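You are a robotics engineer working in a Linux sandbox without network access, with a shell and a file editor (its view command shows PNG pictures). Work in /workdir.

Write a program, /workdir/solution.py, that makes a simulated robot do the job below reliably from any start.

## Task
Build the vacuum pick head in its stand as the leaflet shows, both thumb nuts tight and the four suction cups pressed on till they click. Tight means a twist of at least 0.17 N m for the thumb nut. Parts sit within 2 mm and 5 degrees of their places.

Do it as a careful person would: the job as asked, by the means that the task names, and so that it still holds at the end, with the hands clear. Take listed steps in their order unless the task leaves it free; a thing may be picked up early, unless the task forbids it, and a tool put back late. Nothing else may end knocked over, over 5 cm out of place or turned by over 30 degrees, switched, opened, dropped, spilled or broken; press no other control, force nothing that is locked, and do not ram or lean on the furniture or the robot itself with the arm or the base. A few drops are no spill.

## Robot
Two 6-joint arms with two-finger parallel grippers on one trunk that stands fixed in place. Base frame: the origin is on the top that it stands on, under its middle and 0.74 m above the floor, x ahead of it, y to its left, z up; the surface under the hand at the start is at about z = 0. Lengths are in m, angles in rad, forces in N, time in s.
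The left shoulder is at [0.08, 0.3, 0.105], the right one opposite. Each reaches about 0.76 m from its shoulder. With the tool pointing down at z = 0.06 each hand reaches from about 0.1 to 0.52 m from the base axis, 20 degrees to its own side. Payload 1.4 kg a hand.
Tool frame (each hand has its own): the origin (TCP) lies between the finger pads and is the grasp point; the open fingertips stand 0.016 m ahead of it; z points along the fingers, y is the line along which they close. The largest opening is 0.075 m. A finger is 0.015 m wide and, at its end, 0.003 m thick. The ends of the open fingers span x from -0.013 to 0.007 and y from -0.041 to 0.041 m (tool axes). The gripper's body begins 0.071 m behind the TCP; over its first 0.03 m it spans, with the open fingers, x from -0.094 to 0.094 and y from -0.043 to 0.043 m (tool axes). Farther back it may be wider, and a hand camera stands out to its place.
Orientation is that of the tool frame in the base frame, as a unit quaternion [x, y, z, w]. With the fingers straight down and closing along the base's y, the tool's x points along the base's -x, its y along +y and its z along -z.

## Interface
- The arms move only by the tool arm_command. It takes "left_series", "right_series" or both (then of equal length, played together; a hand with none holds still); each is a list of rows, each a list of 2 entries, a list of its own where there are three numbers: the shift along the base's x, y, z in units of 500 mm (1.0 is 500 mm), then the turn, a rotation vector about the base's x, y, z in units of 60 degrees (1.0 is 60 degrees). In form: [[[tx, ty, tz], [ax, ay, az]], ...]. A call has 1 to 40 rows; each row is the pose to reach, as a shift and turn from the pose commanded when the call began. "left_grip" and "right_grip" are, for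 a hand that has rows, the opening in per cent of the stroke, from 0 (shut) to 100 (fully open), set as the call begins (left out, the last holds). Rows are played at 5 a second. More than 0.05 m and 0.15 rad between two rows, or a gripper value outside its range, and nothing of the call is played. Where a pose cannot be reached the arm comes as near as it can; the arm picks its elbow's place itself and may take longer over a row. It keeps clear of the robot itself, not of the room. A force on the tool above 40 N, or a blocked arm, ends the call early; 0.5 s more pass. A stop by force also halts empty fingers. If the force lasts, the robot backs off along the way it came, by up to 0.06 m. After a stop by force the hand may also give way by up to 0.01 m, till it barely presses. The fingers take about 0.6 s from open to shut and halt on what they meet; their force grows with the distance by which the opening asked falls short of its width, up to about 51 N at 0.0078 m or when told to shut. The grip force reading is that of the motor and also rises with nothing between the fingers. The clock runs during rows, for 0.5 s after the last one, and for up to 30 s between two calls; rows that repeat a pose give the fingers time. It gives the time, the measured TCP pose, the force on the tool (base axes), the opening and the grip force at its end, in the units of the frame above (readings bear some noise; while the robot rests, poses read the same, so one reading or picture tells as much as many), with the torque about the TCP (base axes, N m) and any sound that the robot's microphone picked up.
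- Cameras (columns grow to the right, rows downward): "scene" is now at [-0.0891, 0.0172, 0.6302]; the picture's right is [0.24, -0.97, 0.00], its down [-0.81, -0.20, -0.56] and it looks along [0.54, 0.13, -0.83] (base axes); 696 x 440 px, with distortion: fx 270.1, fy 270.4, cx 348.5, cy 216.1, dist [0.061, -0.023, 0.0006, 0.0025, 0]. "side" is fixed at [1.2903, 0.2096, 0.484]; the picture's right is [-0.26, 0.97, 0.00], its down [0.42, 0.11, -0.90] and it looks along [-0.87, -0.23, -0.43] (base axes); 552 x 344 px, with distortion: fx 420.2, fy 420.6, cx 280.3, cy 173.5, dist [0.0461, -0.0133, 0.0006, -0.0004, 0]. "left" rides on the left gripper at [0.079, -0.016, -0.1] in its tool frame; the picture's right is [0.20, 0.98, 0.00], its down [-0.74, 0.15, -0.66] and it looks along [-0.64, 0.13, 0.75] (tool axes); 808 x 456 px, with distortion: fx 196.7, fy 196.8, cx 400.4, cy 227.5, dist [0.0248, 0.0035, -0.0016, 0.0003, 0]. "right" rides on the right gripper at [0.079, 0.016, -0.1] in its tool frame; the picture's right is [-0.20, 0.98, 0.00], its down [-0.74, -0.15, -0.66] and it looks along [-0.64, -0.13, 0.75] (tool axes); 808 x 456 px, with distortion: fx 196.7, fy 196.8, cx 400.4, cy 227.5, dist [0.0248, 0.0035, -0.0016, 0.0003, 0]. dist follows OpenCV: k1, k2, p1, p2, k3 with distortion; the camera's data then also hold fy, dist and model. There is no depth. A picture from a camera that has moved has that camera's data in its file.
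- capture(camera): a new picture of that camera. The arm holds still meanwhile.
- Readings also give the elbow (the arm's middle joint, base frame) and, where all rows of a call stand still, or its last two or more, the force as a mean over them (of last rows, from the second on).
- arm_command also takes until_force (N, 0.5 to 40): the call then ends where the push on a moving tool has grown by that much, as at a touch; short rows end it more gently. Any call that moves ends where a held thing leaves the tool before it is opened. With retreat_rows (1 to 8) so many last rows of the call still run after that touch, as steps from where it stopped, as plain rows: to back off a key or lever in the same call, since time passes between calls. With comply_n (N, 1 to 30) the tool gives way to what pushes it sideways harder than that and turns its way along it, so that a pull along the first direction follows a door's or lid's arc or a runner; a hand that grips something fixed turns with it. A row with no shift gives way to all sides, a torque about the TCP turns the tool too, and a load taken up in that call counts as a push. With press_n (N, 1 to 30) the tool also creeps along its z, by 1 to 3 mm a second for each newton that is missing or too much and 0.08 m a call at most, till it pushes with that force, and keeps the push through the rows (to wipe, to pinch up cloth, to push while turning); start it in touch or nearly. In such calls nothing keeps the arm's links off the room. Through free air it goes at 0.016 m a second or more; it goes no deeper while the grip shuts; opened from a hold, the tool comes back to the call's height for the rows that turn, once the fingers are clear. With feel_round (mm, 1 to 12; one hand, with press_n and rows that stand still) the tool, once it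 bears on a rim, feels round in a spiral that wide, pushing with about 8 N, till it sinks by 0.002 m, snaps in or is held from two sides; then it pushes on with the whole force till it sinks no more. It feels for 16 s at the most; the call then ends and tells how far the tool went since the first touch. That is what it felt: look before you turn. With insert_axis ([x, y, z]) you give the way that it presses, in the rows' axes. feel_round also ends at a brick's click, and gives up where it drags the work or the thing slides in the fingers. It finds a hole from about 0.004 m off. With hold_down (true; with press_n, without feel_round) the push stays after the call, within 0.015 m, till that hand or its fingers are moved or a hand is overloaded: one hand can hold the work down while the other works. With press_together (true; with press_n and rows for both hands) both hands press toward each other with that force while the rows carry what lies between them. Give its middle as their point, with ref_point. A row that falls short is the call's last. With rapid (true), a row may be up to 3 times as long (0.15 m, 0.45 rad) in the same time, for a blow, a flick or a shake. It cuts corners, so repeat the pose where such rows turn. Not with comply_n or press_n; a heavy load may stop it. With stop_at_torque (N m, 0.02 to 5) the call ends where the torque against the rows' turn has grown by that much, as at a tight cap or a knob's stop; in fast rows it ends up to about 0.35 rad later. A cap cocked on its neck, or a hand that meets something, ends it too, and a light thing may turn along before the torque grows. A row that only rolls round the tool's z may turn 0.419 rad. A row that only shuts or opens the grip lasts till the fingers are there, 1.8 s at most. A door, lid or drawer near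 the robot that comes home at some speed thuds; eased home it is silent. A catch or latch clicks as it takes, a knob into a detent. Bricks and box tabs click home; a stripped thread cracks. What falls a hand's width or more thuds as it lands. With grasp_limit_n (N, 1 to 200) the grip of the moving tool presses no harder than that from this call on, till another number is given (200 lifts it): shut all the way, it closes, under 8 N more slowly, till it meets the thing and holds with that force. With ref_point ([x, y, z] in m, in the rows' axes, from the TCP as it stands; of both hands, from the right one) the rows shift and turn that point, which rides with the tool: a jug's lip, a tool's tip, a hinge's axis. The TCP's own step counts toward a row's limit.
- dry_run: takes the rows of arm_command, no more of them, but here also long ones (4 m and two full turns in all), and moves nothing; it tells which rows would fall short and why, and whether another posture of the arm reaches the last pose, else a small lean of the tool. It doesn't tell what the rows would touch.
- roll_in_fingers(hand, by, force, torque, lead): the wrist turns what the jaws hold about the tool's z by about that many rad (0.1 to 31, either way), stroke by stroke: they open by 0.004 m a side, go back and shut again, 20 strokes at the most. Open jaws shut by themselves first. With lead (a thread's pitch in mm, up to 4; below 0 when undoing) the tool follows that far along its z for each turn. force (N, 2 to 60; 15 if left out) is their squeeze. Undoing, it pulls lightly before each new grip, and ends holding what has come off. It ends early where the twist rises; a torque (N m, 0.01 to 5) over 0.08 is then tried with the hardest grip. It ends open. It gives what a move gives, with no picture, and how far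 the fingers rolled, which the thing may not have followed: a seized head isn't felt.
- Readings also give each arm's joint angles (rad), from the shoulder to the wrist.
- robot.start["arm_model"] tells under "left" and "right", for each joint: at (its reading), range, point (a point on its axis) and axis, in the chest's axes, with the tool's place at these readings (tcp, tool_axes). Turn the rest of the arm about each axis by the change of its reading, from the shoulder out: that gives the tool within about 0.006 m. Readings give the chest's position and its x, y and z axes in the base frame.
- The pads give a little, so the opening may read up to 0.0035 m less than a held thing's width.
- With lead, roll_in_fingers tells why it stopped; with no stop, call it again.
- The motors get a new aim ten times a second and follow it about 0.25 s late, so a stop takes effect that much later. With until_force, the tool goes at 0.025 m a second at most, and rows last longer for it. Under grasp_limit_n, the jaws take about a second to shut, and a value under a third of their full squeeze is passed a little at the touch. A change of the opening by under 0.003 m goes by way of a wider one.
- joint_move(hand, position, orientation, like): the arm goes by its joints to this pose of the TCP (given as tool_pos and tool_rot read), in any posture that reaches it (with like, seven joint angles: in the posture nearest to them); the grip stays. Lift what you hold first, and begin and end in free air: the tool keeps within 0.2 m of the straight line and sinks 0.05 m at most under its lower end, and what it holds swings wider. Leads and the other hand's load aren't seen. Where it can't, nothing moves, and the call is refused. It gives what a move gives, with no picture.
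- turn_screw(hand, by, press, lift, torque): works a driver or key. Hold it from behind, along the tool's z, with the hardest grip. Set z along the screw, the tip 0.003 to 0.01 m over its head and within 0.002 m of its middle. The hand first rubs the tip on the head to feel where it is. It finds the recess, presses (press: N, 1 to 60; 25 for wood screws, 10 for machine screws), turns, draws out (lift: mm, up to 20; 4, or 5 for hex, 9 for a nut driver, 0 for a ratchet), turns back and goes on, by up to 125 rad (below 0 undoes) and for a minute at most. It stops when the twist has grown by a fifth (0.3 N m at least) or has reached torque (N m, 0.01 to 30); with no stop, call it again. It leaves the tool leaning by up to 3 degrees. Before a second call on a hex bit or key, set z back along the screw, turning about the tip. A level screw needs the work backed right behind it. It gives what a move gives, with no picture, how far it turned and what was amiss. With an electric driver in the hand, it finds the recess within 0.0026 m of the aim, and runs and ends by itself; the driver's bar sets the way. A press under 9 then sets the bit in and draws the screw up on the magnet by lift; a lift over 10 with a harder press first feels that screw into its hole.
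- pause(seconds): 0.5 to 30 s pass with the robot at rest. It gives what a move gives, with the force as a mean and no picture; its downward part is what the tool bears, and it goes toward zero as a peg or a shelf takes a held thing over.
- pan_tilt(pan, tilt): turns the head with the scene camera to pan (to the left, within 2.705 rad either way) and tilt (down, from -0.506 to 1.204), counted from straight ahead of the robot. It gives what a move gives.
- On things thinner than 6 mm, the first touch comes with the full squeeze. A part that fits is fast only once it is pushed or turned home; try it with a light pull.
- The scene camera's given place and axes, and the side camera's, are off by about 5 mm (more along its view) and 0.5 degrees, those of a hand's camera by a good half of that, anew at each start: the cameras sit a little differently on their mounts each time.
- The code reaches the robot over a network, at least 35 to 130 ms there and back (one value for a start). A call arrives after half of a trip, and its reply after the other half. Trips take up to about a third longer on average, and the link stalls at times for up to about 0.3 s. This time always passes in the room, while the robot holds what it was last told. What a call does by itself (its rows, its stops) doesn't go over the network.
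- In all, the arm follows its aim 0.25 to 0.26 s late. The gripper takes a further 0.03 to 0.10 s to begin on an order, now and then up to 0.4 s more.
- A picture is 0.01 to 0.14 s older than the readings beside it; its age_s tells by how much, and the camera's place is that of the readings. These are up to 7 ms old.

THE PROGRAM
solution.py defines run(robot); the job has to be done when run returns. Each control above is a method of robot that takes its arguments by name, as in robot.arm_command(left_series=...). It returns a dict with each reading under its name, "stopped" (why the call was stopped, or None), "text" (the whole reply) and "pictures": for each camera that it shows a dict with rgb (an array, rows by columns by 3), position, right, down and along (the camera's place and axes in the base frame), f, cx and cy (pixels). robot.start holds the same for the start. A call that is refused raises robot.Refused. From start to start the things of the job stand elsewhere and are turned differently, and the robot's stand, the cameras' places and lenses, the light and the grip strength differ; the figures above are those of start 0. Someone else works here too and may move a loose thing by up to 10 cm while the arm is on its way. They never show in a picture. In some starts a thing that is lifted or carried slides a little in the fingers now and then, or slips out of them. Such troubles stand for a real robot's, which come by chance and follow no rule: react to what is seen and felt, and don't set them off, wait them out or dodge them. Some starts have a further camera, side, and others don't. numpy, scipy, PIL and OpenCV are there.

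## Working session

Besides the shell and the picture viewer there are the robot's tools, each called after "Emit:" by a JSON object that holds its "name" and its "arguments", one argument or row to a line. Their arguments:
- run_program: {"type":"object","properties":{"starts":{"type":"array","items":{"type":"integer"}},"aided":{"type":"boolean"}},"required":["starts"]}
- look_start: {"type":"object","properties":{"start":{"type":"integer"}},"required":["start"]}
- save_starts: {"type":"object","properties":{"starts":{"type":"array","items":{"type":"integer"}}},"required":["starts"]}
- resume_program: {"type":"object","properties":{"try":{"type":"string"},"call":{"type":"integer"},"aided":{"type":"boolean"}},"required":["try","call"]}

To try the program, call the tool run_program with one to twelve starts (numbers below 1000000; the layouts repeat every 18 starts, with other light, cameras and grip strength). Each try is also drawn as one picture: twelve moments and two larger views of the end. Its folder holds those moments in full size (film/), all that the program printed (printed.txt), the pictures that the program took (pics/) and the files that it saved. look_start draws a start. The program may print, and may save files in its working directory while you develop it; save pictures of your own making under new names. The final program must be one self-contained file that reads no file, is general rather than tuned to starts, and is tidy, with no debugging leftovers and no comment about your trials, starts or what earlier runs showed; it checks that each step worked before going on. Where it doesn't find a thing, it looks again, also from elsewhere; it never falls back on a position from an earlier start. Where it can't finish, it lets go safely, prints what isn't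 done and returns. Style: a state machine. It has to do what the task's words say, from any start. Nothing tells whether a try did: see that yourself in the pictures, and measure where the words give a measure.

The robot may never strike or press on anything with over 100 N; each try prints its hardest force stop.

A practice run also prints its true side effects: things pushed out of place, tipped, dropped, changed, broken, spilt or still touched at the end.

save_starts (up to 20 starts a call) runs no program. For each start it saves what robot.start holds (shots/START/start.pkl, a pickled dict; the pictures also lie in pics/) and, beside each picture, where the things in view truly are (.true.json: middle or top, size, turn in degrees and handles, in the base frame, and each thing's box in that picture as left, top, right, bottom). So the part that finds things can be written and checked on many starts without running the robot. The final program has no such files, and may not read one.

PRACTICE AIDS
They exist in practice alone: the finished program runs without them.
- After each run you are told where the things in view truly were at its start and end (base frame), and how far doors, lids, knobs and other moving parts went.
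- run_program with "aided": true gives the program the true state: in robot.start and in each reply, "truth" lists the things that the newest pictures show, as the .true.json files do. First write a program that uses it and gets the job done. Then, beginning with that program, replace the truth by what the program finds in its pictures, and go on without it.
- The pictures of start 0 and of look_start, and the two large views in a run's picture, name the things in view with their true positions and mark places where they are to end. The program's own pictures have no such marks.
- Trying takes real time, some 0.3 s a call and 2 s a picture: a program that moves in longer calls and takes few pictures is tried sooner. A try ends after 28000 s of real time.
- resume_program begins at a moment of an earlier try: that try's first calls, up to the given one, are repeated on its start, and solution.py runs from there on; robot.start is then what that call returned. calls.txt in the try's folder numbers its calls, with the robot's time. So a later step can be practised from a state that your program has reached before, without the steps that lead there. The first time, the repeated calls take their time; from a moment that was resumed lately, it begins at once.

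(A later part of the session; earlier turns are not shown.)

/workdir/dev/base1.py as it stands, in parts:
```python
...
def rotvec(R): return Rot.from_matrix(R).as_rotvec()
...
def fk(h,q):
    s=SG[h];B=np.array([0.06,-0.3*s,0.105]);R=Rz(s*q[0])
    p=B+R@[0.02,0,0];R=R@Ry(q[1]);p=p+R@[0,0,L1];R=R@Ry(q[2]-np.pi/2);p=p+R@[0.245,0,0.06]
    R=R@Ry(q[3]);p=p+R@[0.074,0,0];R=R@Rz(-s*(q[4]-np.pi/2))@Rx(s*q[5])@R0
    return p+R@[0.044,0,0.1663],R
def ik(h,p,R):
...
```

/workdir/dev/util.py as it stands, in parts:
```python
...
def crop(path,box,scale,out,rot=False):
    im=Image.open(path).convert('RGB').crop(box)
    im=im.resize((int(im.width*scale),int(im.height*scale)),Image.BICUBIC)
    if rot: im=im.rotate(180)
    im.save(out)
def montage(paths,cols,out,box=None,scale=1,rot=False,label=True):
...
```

```bash
cd /workdir; cat runs/005_start9/printed.txt
```

```text
time: 1.3
left_tool_pos: [0.2953, 0.1213, 0.1212]
left_tool_rot: [0.303, 0.945, -0.041, 0.111]
left_contact_force: [3.6, -2.9, 1.7]
left_moment: [0.01, 0.07, -0.09]
left_width: 0.075
left_finger_force: 0.1
left_joint angles: [0.644, 0.037, 0.0, 1.791, 1.077, 1.566, 0.023]
left_elbow: [0.0835, 0.2827, 0.3678]
right_tool_pos: [0.398, -0.2948, 0.1225]
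right_tool_rot: [0.003, 1.0, 0.006, -0.01]
right_contact_force: [-0.5, 0.5, 0.0]
right_moment: [0.01, 0.0, 0.0]
right_width: 0.075
right_finger_force: 0.2
right_joint angles: [0.009, 0.452, 0.0, 1.283, 1.426, 1.559, 0.014]
right_elbow: [0.1943, -0.2966, 0.3442]
chest position: [-0.0, 0.0002, 0.1049]
chest axes: [[1.0, 0.0, 0.0], [0.0, 1.0, 0.0], [0.0, 0.0, 1.0]]
head pan, tilt: [0.044, 1.112]
q0 [0.6436 0.0308 1.8015 1.0477 1.5793 0.0316] q [0.644 0.037 1.791 1.077 1.566 0.023]
0.5 [ 0.0004  0.0062 -0.0105  0.0113 -0.0083 -0.0056] [-0.0011 -0.0012  0.0009] [1.5, -2.0, 1.3] [0.0, 0.06, -0.05]
1 [ 0.0004  0.0062 -0.0105  0.0113 -0.0083 -0.0056] [-0.0012 -0.0011  0.0009] [2.1, -1.2, 1.8] [0.02, 0.04, -0.04]
3 [ 0.0004  0.0062 -0.0095  0.0113 -0.0083 -0.0056] [-0.0012 -0.001   0.0007] [1.7, -1.1, 0.9] [0.02, 0.08, -0.03]
10 [ 0.0004  0.0062 -0.0075  0.0113 -0.0083 -0.0056] [-0.0014 -0.0008  0.0004] [1.4, 0.2, 0.8] [-0.01, 0.06, -0.05]
0 0.005 [ 2.  6. -7. 11. -8. -6.] [-1.5 -1.1  0.3] [1.4, -0.8, 0.9] [0.01, 0.1, -0.07] 19.1
0 0.01 [ 4.  6. -7. 10. -8. -6.] [-2.2 -1.7  0.3] [1.8, 0.1, 2.7] [0.02, 0.09, -0.01] 20.0
0 0.015 [ 5.  6. -7. 11. -8. -6.] [-2.4 -1.8  0.3] [2.2, 0.5, 0.4] [0.02, 0.09, -0.1] 20.8
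0 0.02 [10.  6. -7. 11. -8. -6.] [-3.6 -3.3  0.5] [1.4, 1.3, 0.1] [0.02, 0.04, -0.02] 21.6
0 0.025 [16.  6. -7. 11. -8. -6.] [-4.4 -4.6  0.5] [2.2, 0.2, 0.4] [0.01, 0.03, -0.08] 22.4
0 0.03 [ 19.   4.  -7.  10. -10.  -8.] [-5.1 -5.2  0.4] [2.1, -0.4, 2.0] [-0.03, 0.05, -0.03] 23.3
0 0.025 [19.  6. -7. 11. -8. -6.] [-5.1 -5.2  0.4] [0.4, 0.4, 0.9] [0.0, 0.05, -0.08] 24.1
0 0.02 [19.  6. -7. 10. -8. -6.] [-4.9 -5.   0.4] [1.0, -1.2, 0.7] [-0.02, 0.08, -0.07] 24.9
0 0.015 [14.  6. -7. 10. -8. -6.] [-4.3 -4.1  0.1] [0.3, -1.0, 1.2] [-0.01, 0.06, 0.0] 25.8
0 0.01 [14.  6. -7. 11. -8. -6.] [-4.  -3.8  0.1] [-0.5, -0.6, -0.1] [0.03, 0.03, -0.01] 26.6
0 0.005 [14.  6. -7. 10. -8. -6.] [-3.9 -3.7  0.1] [0.3, -1.0, 1.1] [-0.01, 0.08, -0.05] 27.4
0 0.0 [ 7.  6. -7. 10. -8. -6.] [-2.4 -2.2  0.3] [-0.1, -0.4, 0.1] [-0.02, 0.05, -0.03] 28.3
0 -0.005 [ 4.  6. -7. 10. -8. -6.] [-1.9 -1.1  0.2] [0.7, -2.0, 1.2] [-0.01, 0.1, -0.06] 29.1
0 -0.01 [-2.  6. -7. 10. -8. -6.] [-1.1 -0.1  0.2] [-0.4, -2.4, 1.3] [0.0, 0.05, -0.03] 29.9
0 -0.015 [-7.  6. -7. 10. -8. -6.] [0.1 1.2 0.4] [-0.5, -1.4, 0.3] [-0.02, 0.07, -0.04] 30.8
0 -0.02 [-14.   6.  -7.  10.  -8.  -6.] [0.9 2.4 0.1] [0.2, -1.3, 1.1] [0.01, 0.05, 0.03] 31.6
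0 -0.025 [-19.   6.  -7.  10.  -8.  -6.] [2.1 4.  0.2] [-0.2, -2.5, 0.5] [0.01, 0.1, -0.02] 32.4
0 -0.03 [-24.   6.  -7.  10.  -8.  -6.] [3.  5.2 0.1] [-0.5, -0.9, 0.6] [0.0, 0.05, 0.0] 33.3
0 -0.025 [-23.   6.  -7.  10.  -8.  -4.] [2.9 5.2 0.1] [0.1, -1.2, 0.4] [0.01, 0.08, -0.08] 34.1
0 -0.02 [-21.   6.  -7.  10.  -8.  -4.] [2.6 4.7 0.1] [0.9, -0.5, 0.4] [0.01, 0.09, -0.05] 34.9
0 -0.015 [-19.   6.  -7.  10.  -8.  -6.] [2.  3.9 0. ] [0.1, 1.1, 0.2] [-0.01, 0.1, -0.04] 35.8
0 -0.01 [-17.   6.  -7.  10.  -8.  -6.] [1.8 3.7 0. ] [1.2, -0.6, 0.5] [0.01, 0.03, -0.03] 36.6
0 -0.005 [-16.   6.  -7.  10.  -8.  -6.] [1.2 3.3 0.1] [2.2, -0.3, 1.7] [0.01, 0.04, -0.05] 37.4
0 0.0 [-10.   6.  -7.  10.  -8.  -6.] [ 0.3  1.9 -0.1] [1.4, 0.8, 0.2] [0.0, 0.03, -0.04] 38.3
1 0.005 [-10.   6.  -5.  10.  -8.  -6.] [ 0.3  1.8 -0.1] [1.6, 0.7, 1.4] [0.02, 0.07, -0.04] 39.1
1 0.01 [-9.  6. -7.  8. -8. -6.] [0.6 1.3 0.1] [-0.1, 1.8, 0.0] [-0.01, 0.06, -0.04] 39.9
1 0.015 [-9.  6. -7.  8. -8. -6.] [0.6 1.2 0. ] [1.1, 1.7, 1.4] [-0.04, 0.06, -0.05] 40.7
1 0.02 [-9.  6. -5.  6. -8. -6.] [ 0.7  1.  -0.3] [2.2, 0.5, 2.0] [0.03, 0.1, -0.11] 41.6
1 0.025 [-7. 11. -5.  4. -6. -6.] [ 0.7  0.6 -1.8] [0.4, 1.6, 1.7] [-0.01, 0.06, -0.03] 42.4
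1 0.03 [-7. 14. -5.  4. -6. -6.] [ 0.8  0.6 -2.5] [0.5, 2.1, 2.3] [0.01, 0.05, -0.08] 43.2
1 0.025 [-5. 16. -5.  4. -6. -6.] [ 0.5  0.3 -3. ] [-0.6, 2.2, 0.9] [-0.04, 0.05, -0.05] 44.1
1 0.02 [-5. 16. -5.  4. -8. -6.] [ 0.6  0.4 -3. ] [-0.3, 1.6, 0.6] [-0.03, 0.04, -0.03] 44.9
1 0.015 [-5. 16. -5.  4. -8. -6.] [ 0.5  0.4 -2.9] [-1.7, 0.8, -1.0] [-0.05, 0.02, 0.0] 45.7
1 0.01 [-5. 14. -3.  4. -8. -6.] [ 0.5  0.4 -2.9] [2.3, -0.4, 1.4] [-0.02, 0.04, -0.03] 46.6
1 0.005 [-5. 14. -3.  4. -8. -6.] [ 0.5  0.4 -2.9] [1.0, -0.3, 1.0] [-0.04, 0.01, -0.04] 47.4
1 0.0 [-2. 14. -3.  4. -6. -6.] [-0.2 -0.5 -3. ] [3.6, -1.1, 0.3] [-0.01, 0.05, -0.08] 48.2
1 -0.005 [-2. 13. -3.  4. -6. -4.] [-0.2 -0.4 -2.8] [3.3, -2.1, 0.3] [0.01, 0.02, -0.09] 49.1
1 -0.01 [-2. 13. -3.  4. -6. -4.] [-0.2 -0.4 -2.7] [3.0, -0.9, -0.4] [0.03, 0.01, -0.05] 50.0
1 -0.015 [-2.  4. -3.  4. -6. -6.] [-0.3 -0.3 -0.3] [3.1, -3.0, 0.4] [-0.01, 0.06, -0.07] 50.8
1 -0.02 [-2.  4. -3.  4. -6. -4.] [-0.3 -0.3 -0.2] [2.6, -0.6, -1.0] [-0.02, 0.03, -0.06] 51.6
1 -0.025 [-2. -7. -3.  4. -6. -6.] [-0.3 -0.4  2.5] [3.2, -0.5, -0.2] [-0.02, 0.04, -0.07] 52.5
1 -0.03 [ -2. -14.  -3.   3.  -6.  -6.] [-0.5  0.   4.5] [4.4, -1.5, 0.9] [-0.04, 0.08, -0.03] 53.3
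1 -0.025 [ -2. -15.  -3.   3.  -6.  -4.] [-0.5  0.1  5. ] [2.3, -0.5, -0.5] [-0.04, 0.03, -0.09] 54.1
1 -0.02 [ -3. -15.  -3.   3.  -6.  -4.] [-0.5  0.2  4.9] [1.8, -1.9, 1.9] [0.01, 0.02, -0.08] 55.0
1 -0.015 [ -3. -15.  -2.   3.  -6.  -4.] [-0.5  0.2  4.8] [3.2, -2.2, 3.3] [0.04, 0.07, -0.04] 55.8
1 -0.01 [ -2. -14.  -3.   4.  -6.  -6.] [-0.7  0.   4.8] [0.0, 1.0, 1.3] [-0.03, 0.05, -0.05] 56.6
1 -0.005 [ -2. -14.  -3.   4.  -6.  -6.] [-0.7 -0.1  4.7] [1.1, -0.5, 1.0] [-0.01, 0.08, 0.0] 57.5
1 0.0 [ -3. -14.  -3.   4.  -6.  -4.] [-0.4  0.3  4.6] [-0.2, 0.1, 1.6] [0.0, 0.05, -0.07] 58.3
2 0.005 [ -2. -14.  -3.   4.  -6.  -6.] [-0.7  0.   4.5] [0.0, -0.1, 1.2] [-0.01, 0.05, -0.05] 59.1
2 0.01 [ -2. -14.   2.   3.  -6.  -6.] [-1.7  0.4  3. ] [2.0, 0.0, 3.7] [0.0, 0.09, -0.03] 60.0
2 0.015 [ -2. -14.   7.   3.  -5.  -4.] [-2.6  1.4  1.7] [2.4, 0.6, 3.3] [0.0, 0.07, -0.06] 60.8
2 0.02 [ -2. -14.  12.   3.  -5.  -4.] [-3.8  2.1  0.3] [1.3, 0.2, 2.6] [-0.02, 0.06, -0.07] 61.6
2 0.025 [ -2. -14.  16.   4.  -5.  -4.] [-4.2  2.6 -0.2] [0.8, 0.6, 3.6] [0.0, 0.1, -0.01] 62.4
2 0.03 [ -2. -12.  16.   4.  -6.  -4.] [-4.2  2.7 -0.5] [0.1, 0.2, 2.2] [-0.02, 0.03, -0.06] 63.3
2 0.025 [ -2. -12.  16.   4.  -6.  -4.] [-4.2  2.5 -1.1] [0.0, -0.4, 2.8] [0.0, 0.06, 0.0] 64.1
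2 0.02 [ -2. -10.  16.   4.  -5.  -4.] [-4.3  2.4 -1.5] [-2.1, 1.9, 0.2] [-0.07, 0.03, -0.04] 64.9
2 0.015 [ -2. -10.  16.   4.  -5.  -4.] [-4.3  2.4 -1.5] [-1.3, 1.0, -0.4] [-0.02, 0.03, -0.07] 65.8
2 0.01 [-2. -8. 14.  4. -5. -4.] [-4.4  2.5 -1.5] [-3.5, 3.2, -1.7] [0.01, 0.01, -0.07] 66.6
2 0.005 [-2. -8. 14.  4. -6. -4.] [-4.3  2.4 -1.4] [-2.4, 2.5, -0.5] [0.0, 0.06, -0.03] 67.4
2 0.0 [ 0. -8. 14.  4. -6. -4.] [-4.2  2.2 -1.2] [-4.0, 4.4, -3.5] [-0.01, -0.01, -0.01] 68.3
2 -0.005 [-2. -8. 11.  4. -6. -4.] [-2.9  1.6 -0.5] [-1.4, 2.2, -1.5] [0.0, 0.07, -0.05] 69.1
2 -0.01 [-2. -8.  9.  4. -6. -4.] [-2.8  1.7 -0.4] [-3.4, 3.3, -3.7] [-0.01, 0.02, -0.06] 69.9
2 -0.015 [-2. -8.  5.  4. -6. -4.] [-2.1  1.2  0.9] [-3.9, 2.3, -3.3] [0.0, 0.02, -0.05] 70.8
2 -0.02 [-2. -8. -5.  4. -6. -4.] [ 0.1 -0.5  3.7] [-3.7, 2.4, -3.3] [-0.04, 0.01, -0.03] 71.6
2 -0.025 [ -3.  -8. -10.   3.  -6.  -4.] [ 1.2 -1.5  5.2] [-2.5, 2.3, -2.3] [0.02, 0.03, -0.04] 72.4
2 -0.03 [ -3.  -8. -12.   4.  -6.  -4.] [ 1.3 -1.5  5.3] [-4.0, 2.6, -3.9] [-0.05, 0.03, -0.01] 73.3
2 -0.025 [ -2.  -8. -12.   3.  -6.  -4.] [ 1.1 -1.8  5.3] [-1.7, 2.7, -3.0] [0.01, 0.05, -0.01] 74.1
2 -0.02 [ -2.  -8. -12.   3.  -6.  -4.] [ 1.1 -1.9  5.4] [-2.0, 1.5, -1.3] [-0.01, 0.05, -0.01] 74.9
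2 -0.015 [ -2.  -8. -12.   3.  -6.  -4.] [ 1.1 -1.9  5.3] [0.7, 0.2, 0.0] [0.01, 0.06, -0.03] 75.7
2 -0.01 [ -2.  -8. -12.   4.  -6.  -4.] [ 1.  -1.9  5.3] [-1.8, 1.7, -0.6] [-0.06, 0.06, -0.05] 76.6
2 -0.005 [ -2.  -8. -10.   3.  -6.  -4.] [ 1.  -1.8  5.2] [2.3, 0.2, 2.0] [0.0, 0.07, -0.06] 77.4
2 0.0 [ -3.  -8. -10.   3.  -6.  -4.] [ 1.3 -1.4  5.1] [1.8, -0.9, 2.4] [0.04, 0.08, 0.0] 78.3
3 0.015 [  0.  -8. -10.   4.  -5.  -4.] [ 0.4 -1.4  5.1] [0.3, 0.8, 1.0] [-0.07, -0.03, 0.0] 79.1
3 0.03 [-2. -8. -7. 11. -5. -4.] [-1.2  0.   3.7] [1.8, -1.0, 1.9] [-0.04, -0.06, -0.05] 79.9
3 0.045 [-2. -8. -5. 25. -5. -4.] [-4.3  2.5  3.4] [1.1, 0.2, 1.7] [-0.08, -0.03, -0.06] 80.7
3 0.06 [-2. -7. -5. 45. -5. -4.] [-7.8  5.3  2.9] [1.0, -0.7, 0.9] [-0.08, -0.03, 0.01] 81.6
3 0.075 [-2. -7. -5. 59. -5. -4.] [-10.8   7.5   2.9] [0.6, 0.4, 0.9] [-0.06, -0.01, -0.09] 82.4
3 0.09 [-2. -7. -5. 73. -5. -6.] [-13.5   9.7   2.4] [0.6, -1.5, 0.9] [-0.07, -0.07, -0.03] 83.2
3 0.075 [-2. -7. -5. 78. -5. -4.] [-14.2  10.2   2.4] [-0.5, 0.1, 0.4] [0.0, 0.03, -0.05] 84.1
3 0.06 [-2. -7. -5. 73. -5. -4.] [-13.5   9.6   2.6] [1.0, -0.1, 2.3] [0.0, 0.13, -0.01] 84.9
3 0.045 [-2. -7. -5. 64. -5. -4.] [-11.5   8.    2.7] [-2.0, 2.3, 0.0] [-0.03, 0.07, -0.11] 85.8
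3 0.03 [-2. -7. -5. 41. -5. -4.] [-7.4  4.8  3. ] [1.8, -0.1, 2.5] [0.03, 0.08, -0.02] 86.7
3 0.015 [ 0. -7. -5. 32. -5. -4.] [-5.8  3.4  2.8] [-1.5, 0.3, 0.2] [0.04, 0.09, -0.06] 87.6
3 0.0 [-2. -7. -5. 11. -6. -4.] [-1.5  0.5  3.2] [0.7, -0.5, 1.4] [0.02, 0.04, -0.01] 88.4
3 -0.015 [ 0. -7. -5.  3. -6. -4.] [-0.1 -1.1  3.3] [-1.6, 1.7, -0.4] [0.02, 0.08, 0.0] 89.3
3 -0.03 [ -2.  -7.  -5. -13.  -6.  -2.] [ 3.2 -3.3  3.9] [0.1, 0.6, 0.6] [0.04, 0.08, -0.05] 90.1
3 -0.045 [ -2.  -7.  -5. -29.  -6.  -4.] [ 5.9 -5.5  4.1] [0.1, 0.6, 1.3] [0.04, 0.09, -0.03] 90.9
3 -0.06 [ -2.  -7.  -5. -46.  -6.  -2.] [ 9.4 -7.9  4.8] [0.2, -0.7, 1.9] [0.01, 0.09, -0.03] 91.8
3 -0.075 [  0.  -7.  -5. -62.  -6.  -2.] [ 11.9 -10.7   5.3] [1.0, -0.2, 0.8] [-0.01, 0.08, -0.03] 92.6
3 -0.09 [ -2.  -7.  -5. -76.  -6.  -2.] [ 15.3 -12.5   5.8] [1.5, 0.6, 1.7] [0.02, 0.08, 0.03] 93.4
3 -0.075 [ -3.  -7.  -5. -79.  -8.  -2.] [ 15.8 -12.3   5.8] [1.1, -0.4, 1.6] [0.01, 0.03, 0.02] 94.3
3 -0.06 [ -2.  -7.  -5. -78.  -6.  -2.] [ 15.5 -12.2   5.8] [0.9, 0.1, 0.8] [-0.07, -0.06, 0.03] 95.1
3 -0.045 [ -2.  -7.  -5. -62.  -6.  -4.] [ 12.5 -10.1   5. ] [0.8, 0.3, 1.3] [-0.03, -0.06, -0.02] 95.9
3 -0.03 [  0.  -7.  -3. -48.  -5.  -4.] [ 9.4 -8.1  4.4] [1.4, 0.4, 1.1] [-0.08, -0.04, -0.04] 96.8
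3 -0.015 [ -2.  -7.  -3. -34.  -6.  -2.] [ 6.8 -5.6  3.8] [2.4, -0.2, 1.1] [-0.06, -0.06, -0.05] 97.6
3 0.0 [ -2.  -7.  -3. -13.  -5.  -4.] [ 2.9 -3.   3.3] [0.6, -0.2, 0.2] [-0.08, -0.05, -0.05] 98.5
4 0.015 [-2. -7. -3. -8. -1. -4.] [ 2.5 -1.2  3.3] [-1.0, 1.5, 0.0] [-0.06, -0.03, -0.03] 99.3
4 0.03 [-2. -7. -3. -8. 14. -4.] [3.8 1.  3.1] [-1.8, 1.6, -0.6] [-0.13, -0.04, -0.05] 100.1
4 0.045 [-3. -7. -3. -8. 27. -4.] [5.2 2.8 2.9] [-0.3, 0.6, 1.4] [-0.06, 0.01, -0.05] 100.9
4 0.06 [-3. -7. -3. -8. 41. -4.] [6.7 4.6 3.2] [0.0, 1.2, 0.8] [-0.09, 0.02, -0.05] 101.8
4 0.075 [-3. -7. -3. -8. 56. -4.] [8.1 6.5 3.2] [-0.4, 0.7, 0.4] [-0.09, -0.02, -0.03] 102.6
4 0.09 [-2. -7. -3. -8. 77. -4.] [10.1  9.1  3.5] [1.0, 0.5, 1.9] [-0.11, 0.01, -0.01] 103.4
4 0.075 [-2. -7. -3. -8. 79. -4.] [10.1  9.3  3.5] [0.0, 0.6, 0.4] [-0.03, -0.1, -0.05] 104.3
4 0.06 [-2. -7. -3. -8. 76. -4.] [9.6 8.7 3.4] [-1.6, 1.4, -0.8] [0.01, -0.1, -0.01] 105.1
4 0.045 [ 0. -7. -3. -8. 62. -4.] [8.2 6.8 3.3] [0.5, -0.4, 1.2] [0.02, -0.04, -0.02] 105.9
4 0.03 [-2. -7. -3. -8. 42. -4.] [6.4 4.7 3.1] [0.4, 0.9, 0.4] [0.02, -0.07, 0.03] 106.7
4 0.015 [-2. -7. -3. -6. 30. -2.] [5.1 2.9 2.9] [0.9, 0.7, 1.2] [0.03, -0.04, -0.08] 107.6
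4 0.0 [-2. -7. -3. -6. 16. -4.] [3.6 0.8 3. ] [0.2, 0.6, 1.1] [0.03, -0.03, 0.01] 108.4
4 -0.015 [-2. -7. -3. -6. -1. -4.] [ 1.8 -1.3  2.8] [0.6, -0.6, 0.5] [0.06, -0.06, 0.02] 109.2
4 -0.03 [  0.  -7.  -3.  -6. -13.  -2.] [ 0.3 -3.1  2.7] [0.3, -0.3, 1.2] [0.03, -0.08, -0.05] 110.1
4 -0.045 [ -2.  -7.  -3.  -6. -27.  -4.] [-1.  -4.8  2.8] [0.3, -0.5, 1.0] [0.06, -0.04, -0.01] 110.9
4 -0.06 [  0.  -7.  -3.  -6. -43.  -2.] [-2.7 -6.8  3. ] [-0.8, 0.4, 0.3] [0.02, -0.08, -0.03] 111.8
4 -0.075 [  0.  -7.  -3.  -6. -57.  -2.] [-4.1 -8.8  2.9] [-0.3, 0.7, -0.4] [0.05, -0.06, -0.03] 112.6
4 -0.09 [ -2.  -7.  -3.  -6. -76.  -4.] [ -5.7 -10.8   3.1] [0.0, -0.2, 0.4] [0.06, -0.06, 0.03] 113.4
4 -0.075 [  0.  -5.  -3.  -6. -76.  -4.] [ -5.9 -11.    3.1] [-0.1, 0.5, 1.7] [0.03, -0.05, 0.03] 114.3
4 -0.06 [ -2.  -7.  -3.  -6. -71.  -2.] [ -5.4 -10.4   3. ] [1.4, 0.8, 0.5] [-0.04, 0.02, -0.04] 115.1
4 -0.045 [ -2.  -5.  -3.  -6. -61.  -4.] [-4.3 -8.8  2.7] [-1.0, 1.1, -0.2] [-0.08, 0.01, -0.03] 115.9
4 -0.03 [ -2.  -5.  -3.  -6. -45.  -4.] [-2.6 -6.6  2.7] [-0.6, 1.0, -0.2] [-0.06, 0.01, -0.04] 116.8
4 -0.015 [ -2.  -5.  -3.  -6. -31.  -2.] [-1.3 -5.1  2.6] [-1.0, 0.9, 0.0] [-0.08, -0.01, -0.05] 117.6
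4 0.0 [ -2.  -7.  -2.  -6. -15.  -4.] [ 0.4 -3.1  2.7] [0.2, -0.1, 1.4] [-0.09, 0.02, -0.01] 118.4
5 0.015 [ -2.  -5.  -3.  -6. -12.   1.] [ 0.6 -2.8  2.7] [-0.5, 1.5, 0.0] [-0.08, 0.0, -0.07] 119.2
5 0.03 [ -2.  -5.  -2.  -6. -12.  12.] [ 0.5 -3.   2.7] [0.3, -0.1, 0.9] [-0.03, -0.01, -0.08] 120.1
5 0.045 [ -2.  -7.  -2.  -6. -12.  27.] [ 0.  -3.4  2.5] [0.3, -1.3, 1.3] [0.02, 0.01, -0.05] 120.9
5 0.06 [ -3.  -5.  -2.  -6. -12.  41.] [-0.2 -3.6  2.5] [0.3, -0.7, 1.3] [-0.04, -0.01, -0.05] 121.7
5 0.075 [ -3.  -5.  -2.  -6. -12.  59.] [-0.6 -4.2  2.5] [0.0, -0.1, 0.8] [-0.07, 0.02, -0.07] 122.6
5 0.09 [ -2.  -5.  -2.  -6. -12.  76.] [-1.4 -5.2  2.4] [-1.4, 1.0, 0.5] [-0.02, 0.03, -0.1] 123.4
5 0.075 [ 0. -5. -2. -6. -8. 78.] [-1.6 -5.5  2.4] [0.4, -0.1, 0.9] [-0.04, 0.0, -0.02] 124.2
5 0.06 [ 0. -5. -2. -6. -8. 76.] [-1.4 -5.1  2.3] [-0.1, -0.2, -0.2] [-0.11, 0.03, 0.06] 125.1
5 0.045 [ -2.  -5.  -2.  -6. -10.  59.] [-0.6 -4.3  2.3] [0.7, -0.6, 1.3] [-0.02, 0.03, 0.05] 125.9
5 0.03 [ -2.  -5.  -2.  -6. -10.  40.] [-0.1 -3.6  2.4] [0.3, 0.0, 0.9] [-0.05, 0.05, 0.06] 126.8
5 0.015 [ -2.  -5.  -2.  -6. -10.  29.] [ 0.1 -3.2  2.4] [0.1, -0.3, 0.0] [-0.08, 0.0, 0.06] 127.6
5 0.0 [ -2.  -5.  -2.  -6. -10.  12.] [ 0.4 -2.5  2.2] [-0.6, -0.2, 0.3] [-0.09, -0.01, 0.01] 128.4
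5 -0.015 [ -2.  -5.  -2.  -6. -10.  -1.] [ 0.7 -2.   2.1] [0.1, -0.9, 0.2] [-0.08, 0.01, 0.07] 129.2
5 -0.03 [ -2.  -5.  -2.  -6. -10. -18.] [ 1.2 -1.4  2.1] [-0.2, 0.2, 0.7] [-0.04, 0.02, 0.06] 130.1
5 -0.045 [ -2.  -5.  -2.  -6. -10. -34.] [ 1.6 -1.1  2.2] [0.2, -0.1, 0.7] [-0.05, 0.0, 0.06] 130.9
5 -0.06 [ -2.  -5.  -2.  -6.  -8. -44.] [ 1.9 -0.7  2.2] [0.1, 0.6, 0.4] [-0.08, 0.02, 0.06] 131.7
5 -0.075 [ -2.  -5.  -2.  -6.  -8. -60.] [ 2.3 -0.1  2.1] [-0.2, 0.3, 0.7] [-0.08, 0.0, 0.04] 132.5
5 -0.09 [ -2.  -5.  -2.  -6.  -8. -74.] [2.7 0.4 2.1] [-0.6, 0.1, 0.3] [-0.04, 0.0, 0.04] 133.4
5 -0.075 [  0.  -5.  -2.  -6.  -6. -77.] [2.7 0.4 2.1] [-1.2, 0.8, -0.2] [-0.09, -0.01, 0.01] 134.2
5 -0.06 [ -2.  -5.  -2.  -6.  -8. -74.] [2.8 0.9 2. ] [-0.6, 0.3, -0.4] [-0.03, -0.01, -0.09] 135.0
5 -0.045 [  0.  -5.  -2.  -6.  -6. -58.] [ 1.9 -0.2  2.1] [0.9, 0.2, -0.2] [-0.07, -0.02, -0.04] 136.0
5 -0.03 [  0.  -5.  -2.  -6.  -6. -42.] [ 1.6 -0.7  2. ] [-1.3, 0.5, -0.2] [-0.1, 0.0, -0.09] 136.9
5 -0.015 [  0.  -5.  -2.  -6.  -6. -27.] [ 1.3 -1.2  2. ] [-0.1, 1.7, -0.1] [-0.04, -0.01, -0.07] 137.7
5 0.0 [  0.  -5.  -2.  -6.  -6. -11.] [ 0.9 -1.7  2. ] [-1.2, 0.8, -0.4] [-0.04, -0.03, -0.09] 138.6
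real 186.78450417518616
```

```bash
cd /workdir/dev; cat >> base1.py <<'EOF'
def jac(h,q):
    p,R=fk(h,q);J=np.zeros((6,6))
    for i in range(6):
        d=np.array(q,float);d[i]+=1e-6;p2,R2=fk(h,d);J[:3,i]=(p2-p)/1e-6;J[3:,i]=rotvec(R2@R.T)/1e-6
    return J
EOF
python3 -c "
from base1 import *
for run in ['004_start9','005_start9']:
  L=pickle.load(open(f'../runs/{run}/log.pkl','rb'))
  E=[];T=[]
  for e in L:
    if 'cp' not in e: continue
    h=e['h'];q=np.delete(e['rep'][h+'_joint angles'],2);qc=ik(h,e['cp'],e['cR'])
    tau=jac(h,q).T@np.r_[e['rep'][h+'_contact_force'],e['rep'][h+'_moment']]
    E.append(qc-q);T.append(tau)
  E=np.array(E);T=np.array(T)
  for j in range(6):
    k,b=np.polyfit(E[:,j],T[:,j],1);print(j,round(k,1),round(b,3),np.std(T[:,j]-k*E[:,j]-b).round(3),np.abs(E[:,j]).mean().round(4))
print([e['rep'] for e in pickle.load(open('../runs/004_start9/log.pkl','rb')) if 'cap' in e][0])
"; python3 -c "import mujoco" ; python3 -c "import numba"; python3 -c "import matplotlib; print('mpl')"; python3 -c "import torch"; which gcc g++
python3 -c "
from util import *
r='../runs/004_start9/pics/'
crop(r+'023_right.png',(200,0,560,220),3,'../pics/a.png',True)
crop(r+'028_right.png',(150,80,510,200),3,'../pics/b.png',True)
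crop(r+'053_left.png',(170,10,570,250),3,'../pics/c.png',True)
crop(r+'042_left.png',(220,0,580,220),3,'../pics/d.png',True)
montage(['../pics/%s.png'%k for k in 'abcd'],2,'../pics/m0.png',label=False)
"
```

```text
0 -28.4 0.095 0.318 0.0045
1 36.3 0.108 0.545 0.0122
2 -106.5 0.004 0.524 0.0154
3 19.9 0.303 0.976 0.0294
4 4.3 -0.023 0.155 0.0172
5 -5.9 0.02 0.077 0.0168
0 -43.6 -0.007 0.175 0.0027
1 -7.9 -0.129 0.331 0.0075
2 -98.3 0.18 0.474 0.0055
3 -4.3 -0.017 0.444 0.0077
4 -4.0 0.046 0.128 0.0085
5 -4.9 -0.022 0.049 0.0056
{'stopped': None, 'text': 'taken', 'taken': ''}Traceback (most recent call last):
  File "<string>", line 1, in <module>
    import numba
ModuleNotFoundError: No module named 'numba'
Traceback (most recent call last):
  File "<string>", line 1, in <module>
    import matplotlib; print('mpl')
    ^^^^^^^^^^^^^^^^^
ModuleNotFoundError: No module named 'matplotlib'
Traceback (most recent call last):
  File "<string>", line 1, in <module>
    import torch
ModuleNotFoundError: No module named 'torch'
which: no gcc in (/usr/local/sbin:/usr/local/bin:/usr/sbin:/usr/bin:/sbin:/bin)
which: no g++ in (/usr/local/sbin:/usr/local/bin:/usr/sbin:/usr/bin:/sbin:/bin)
```

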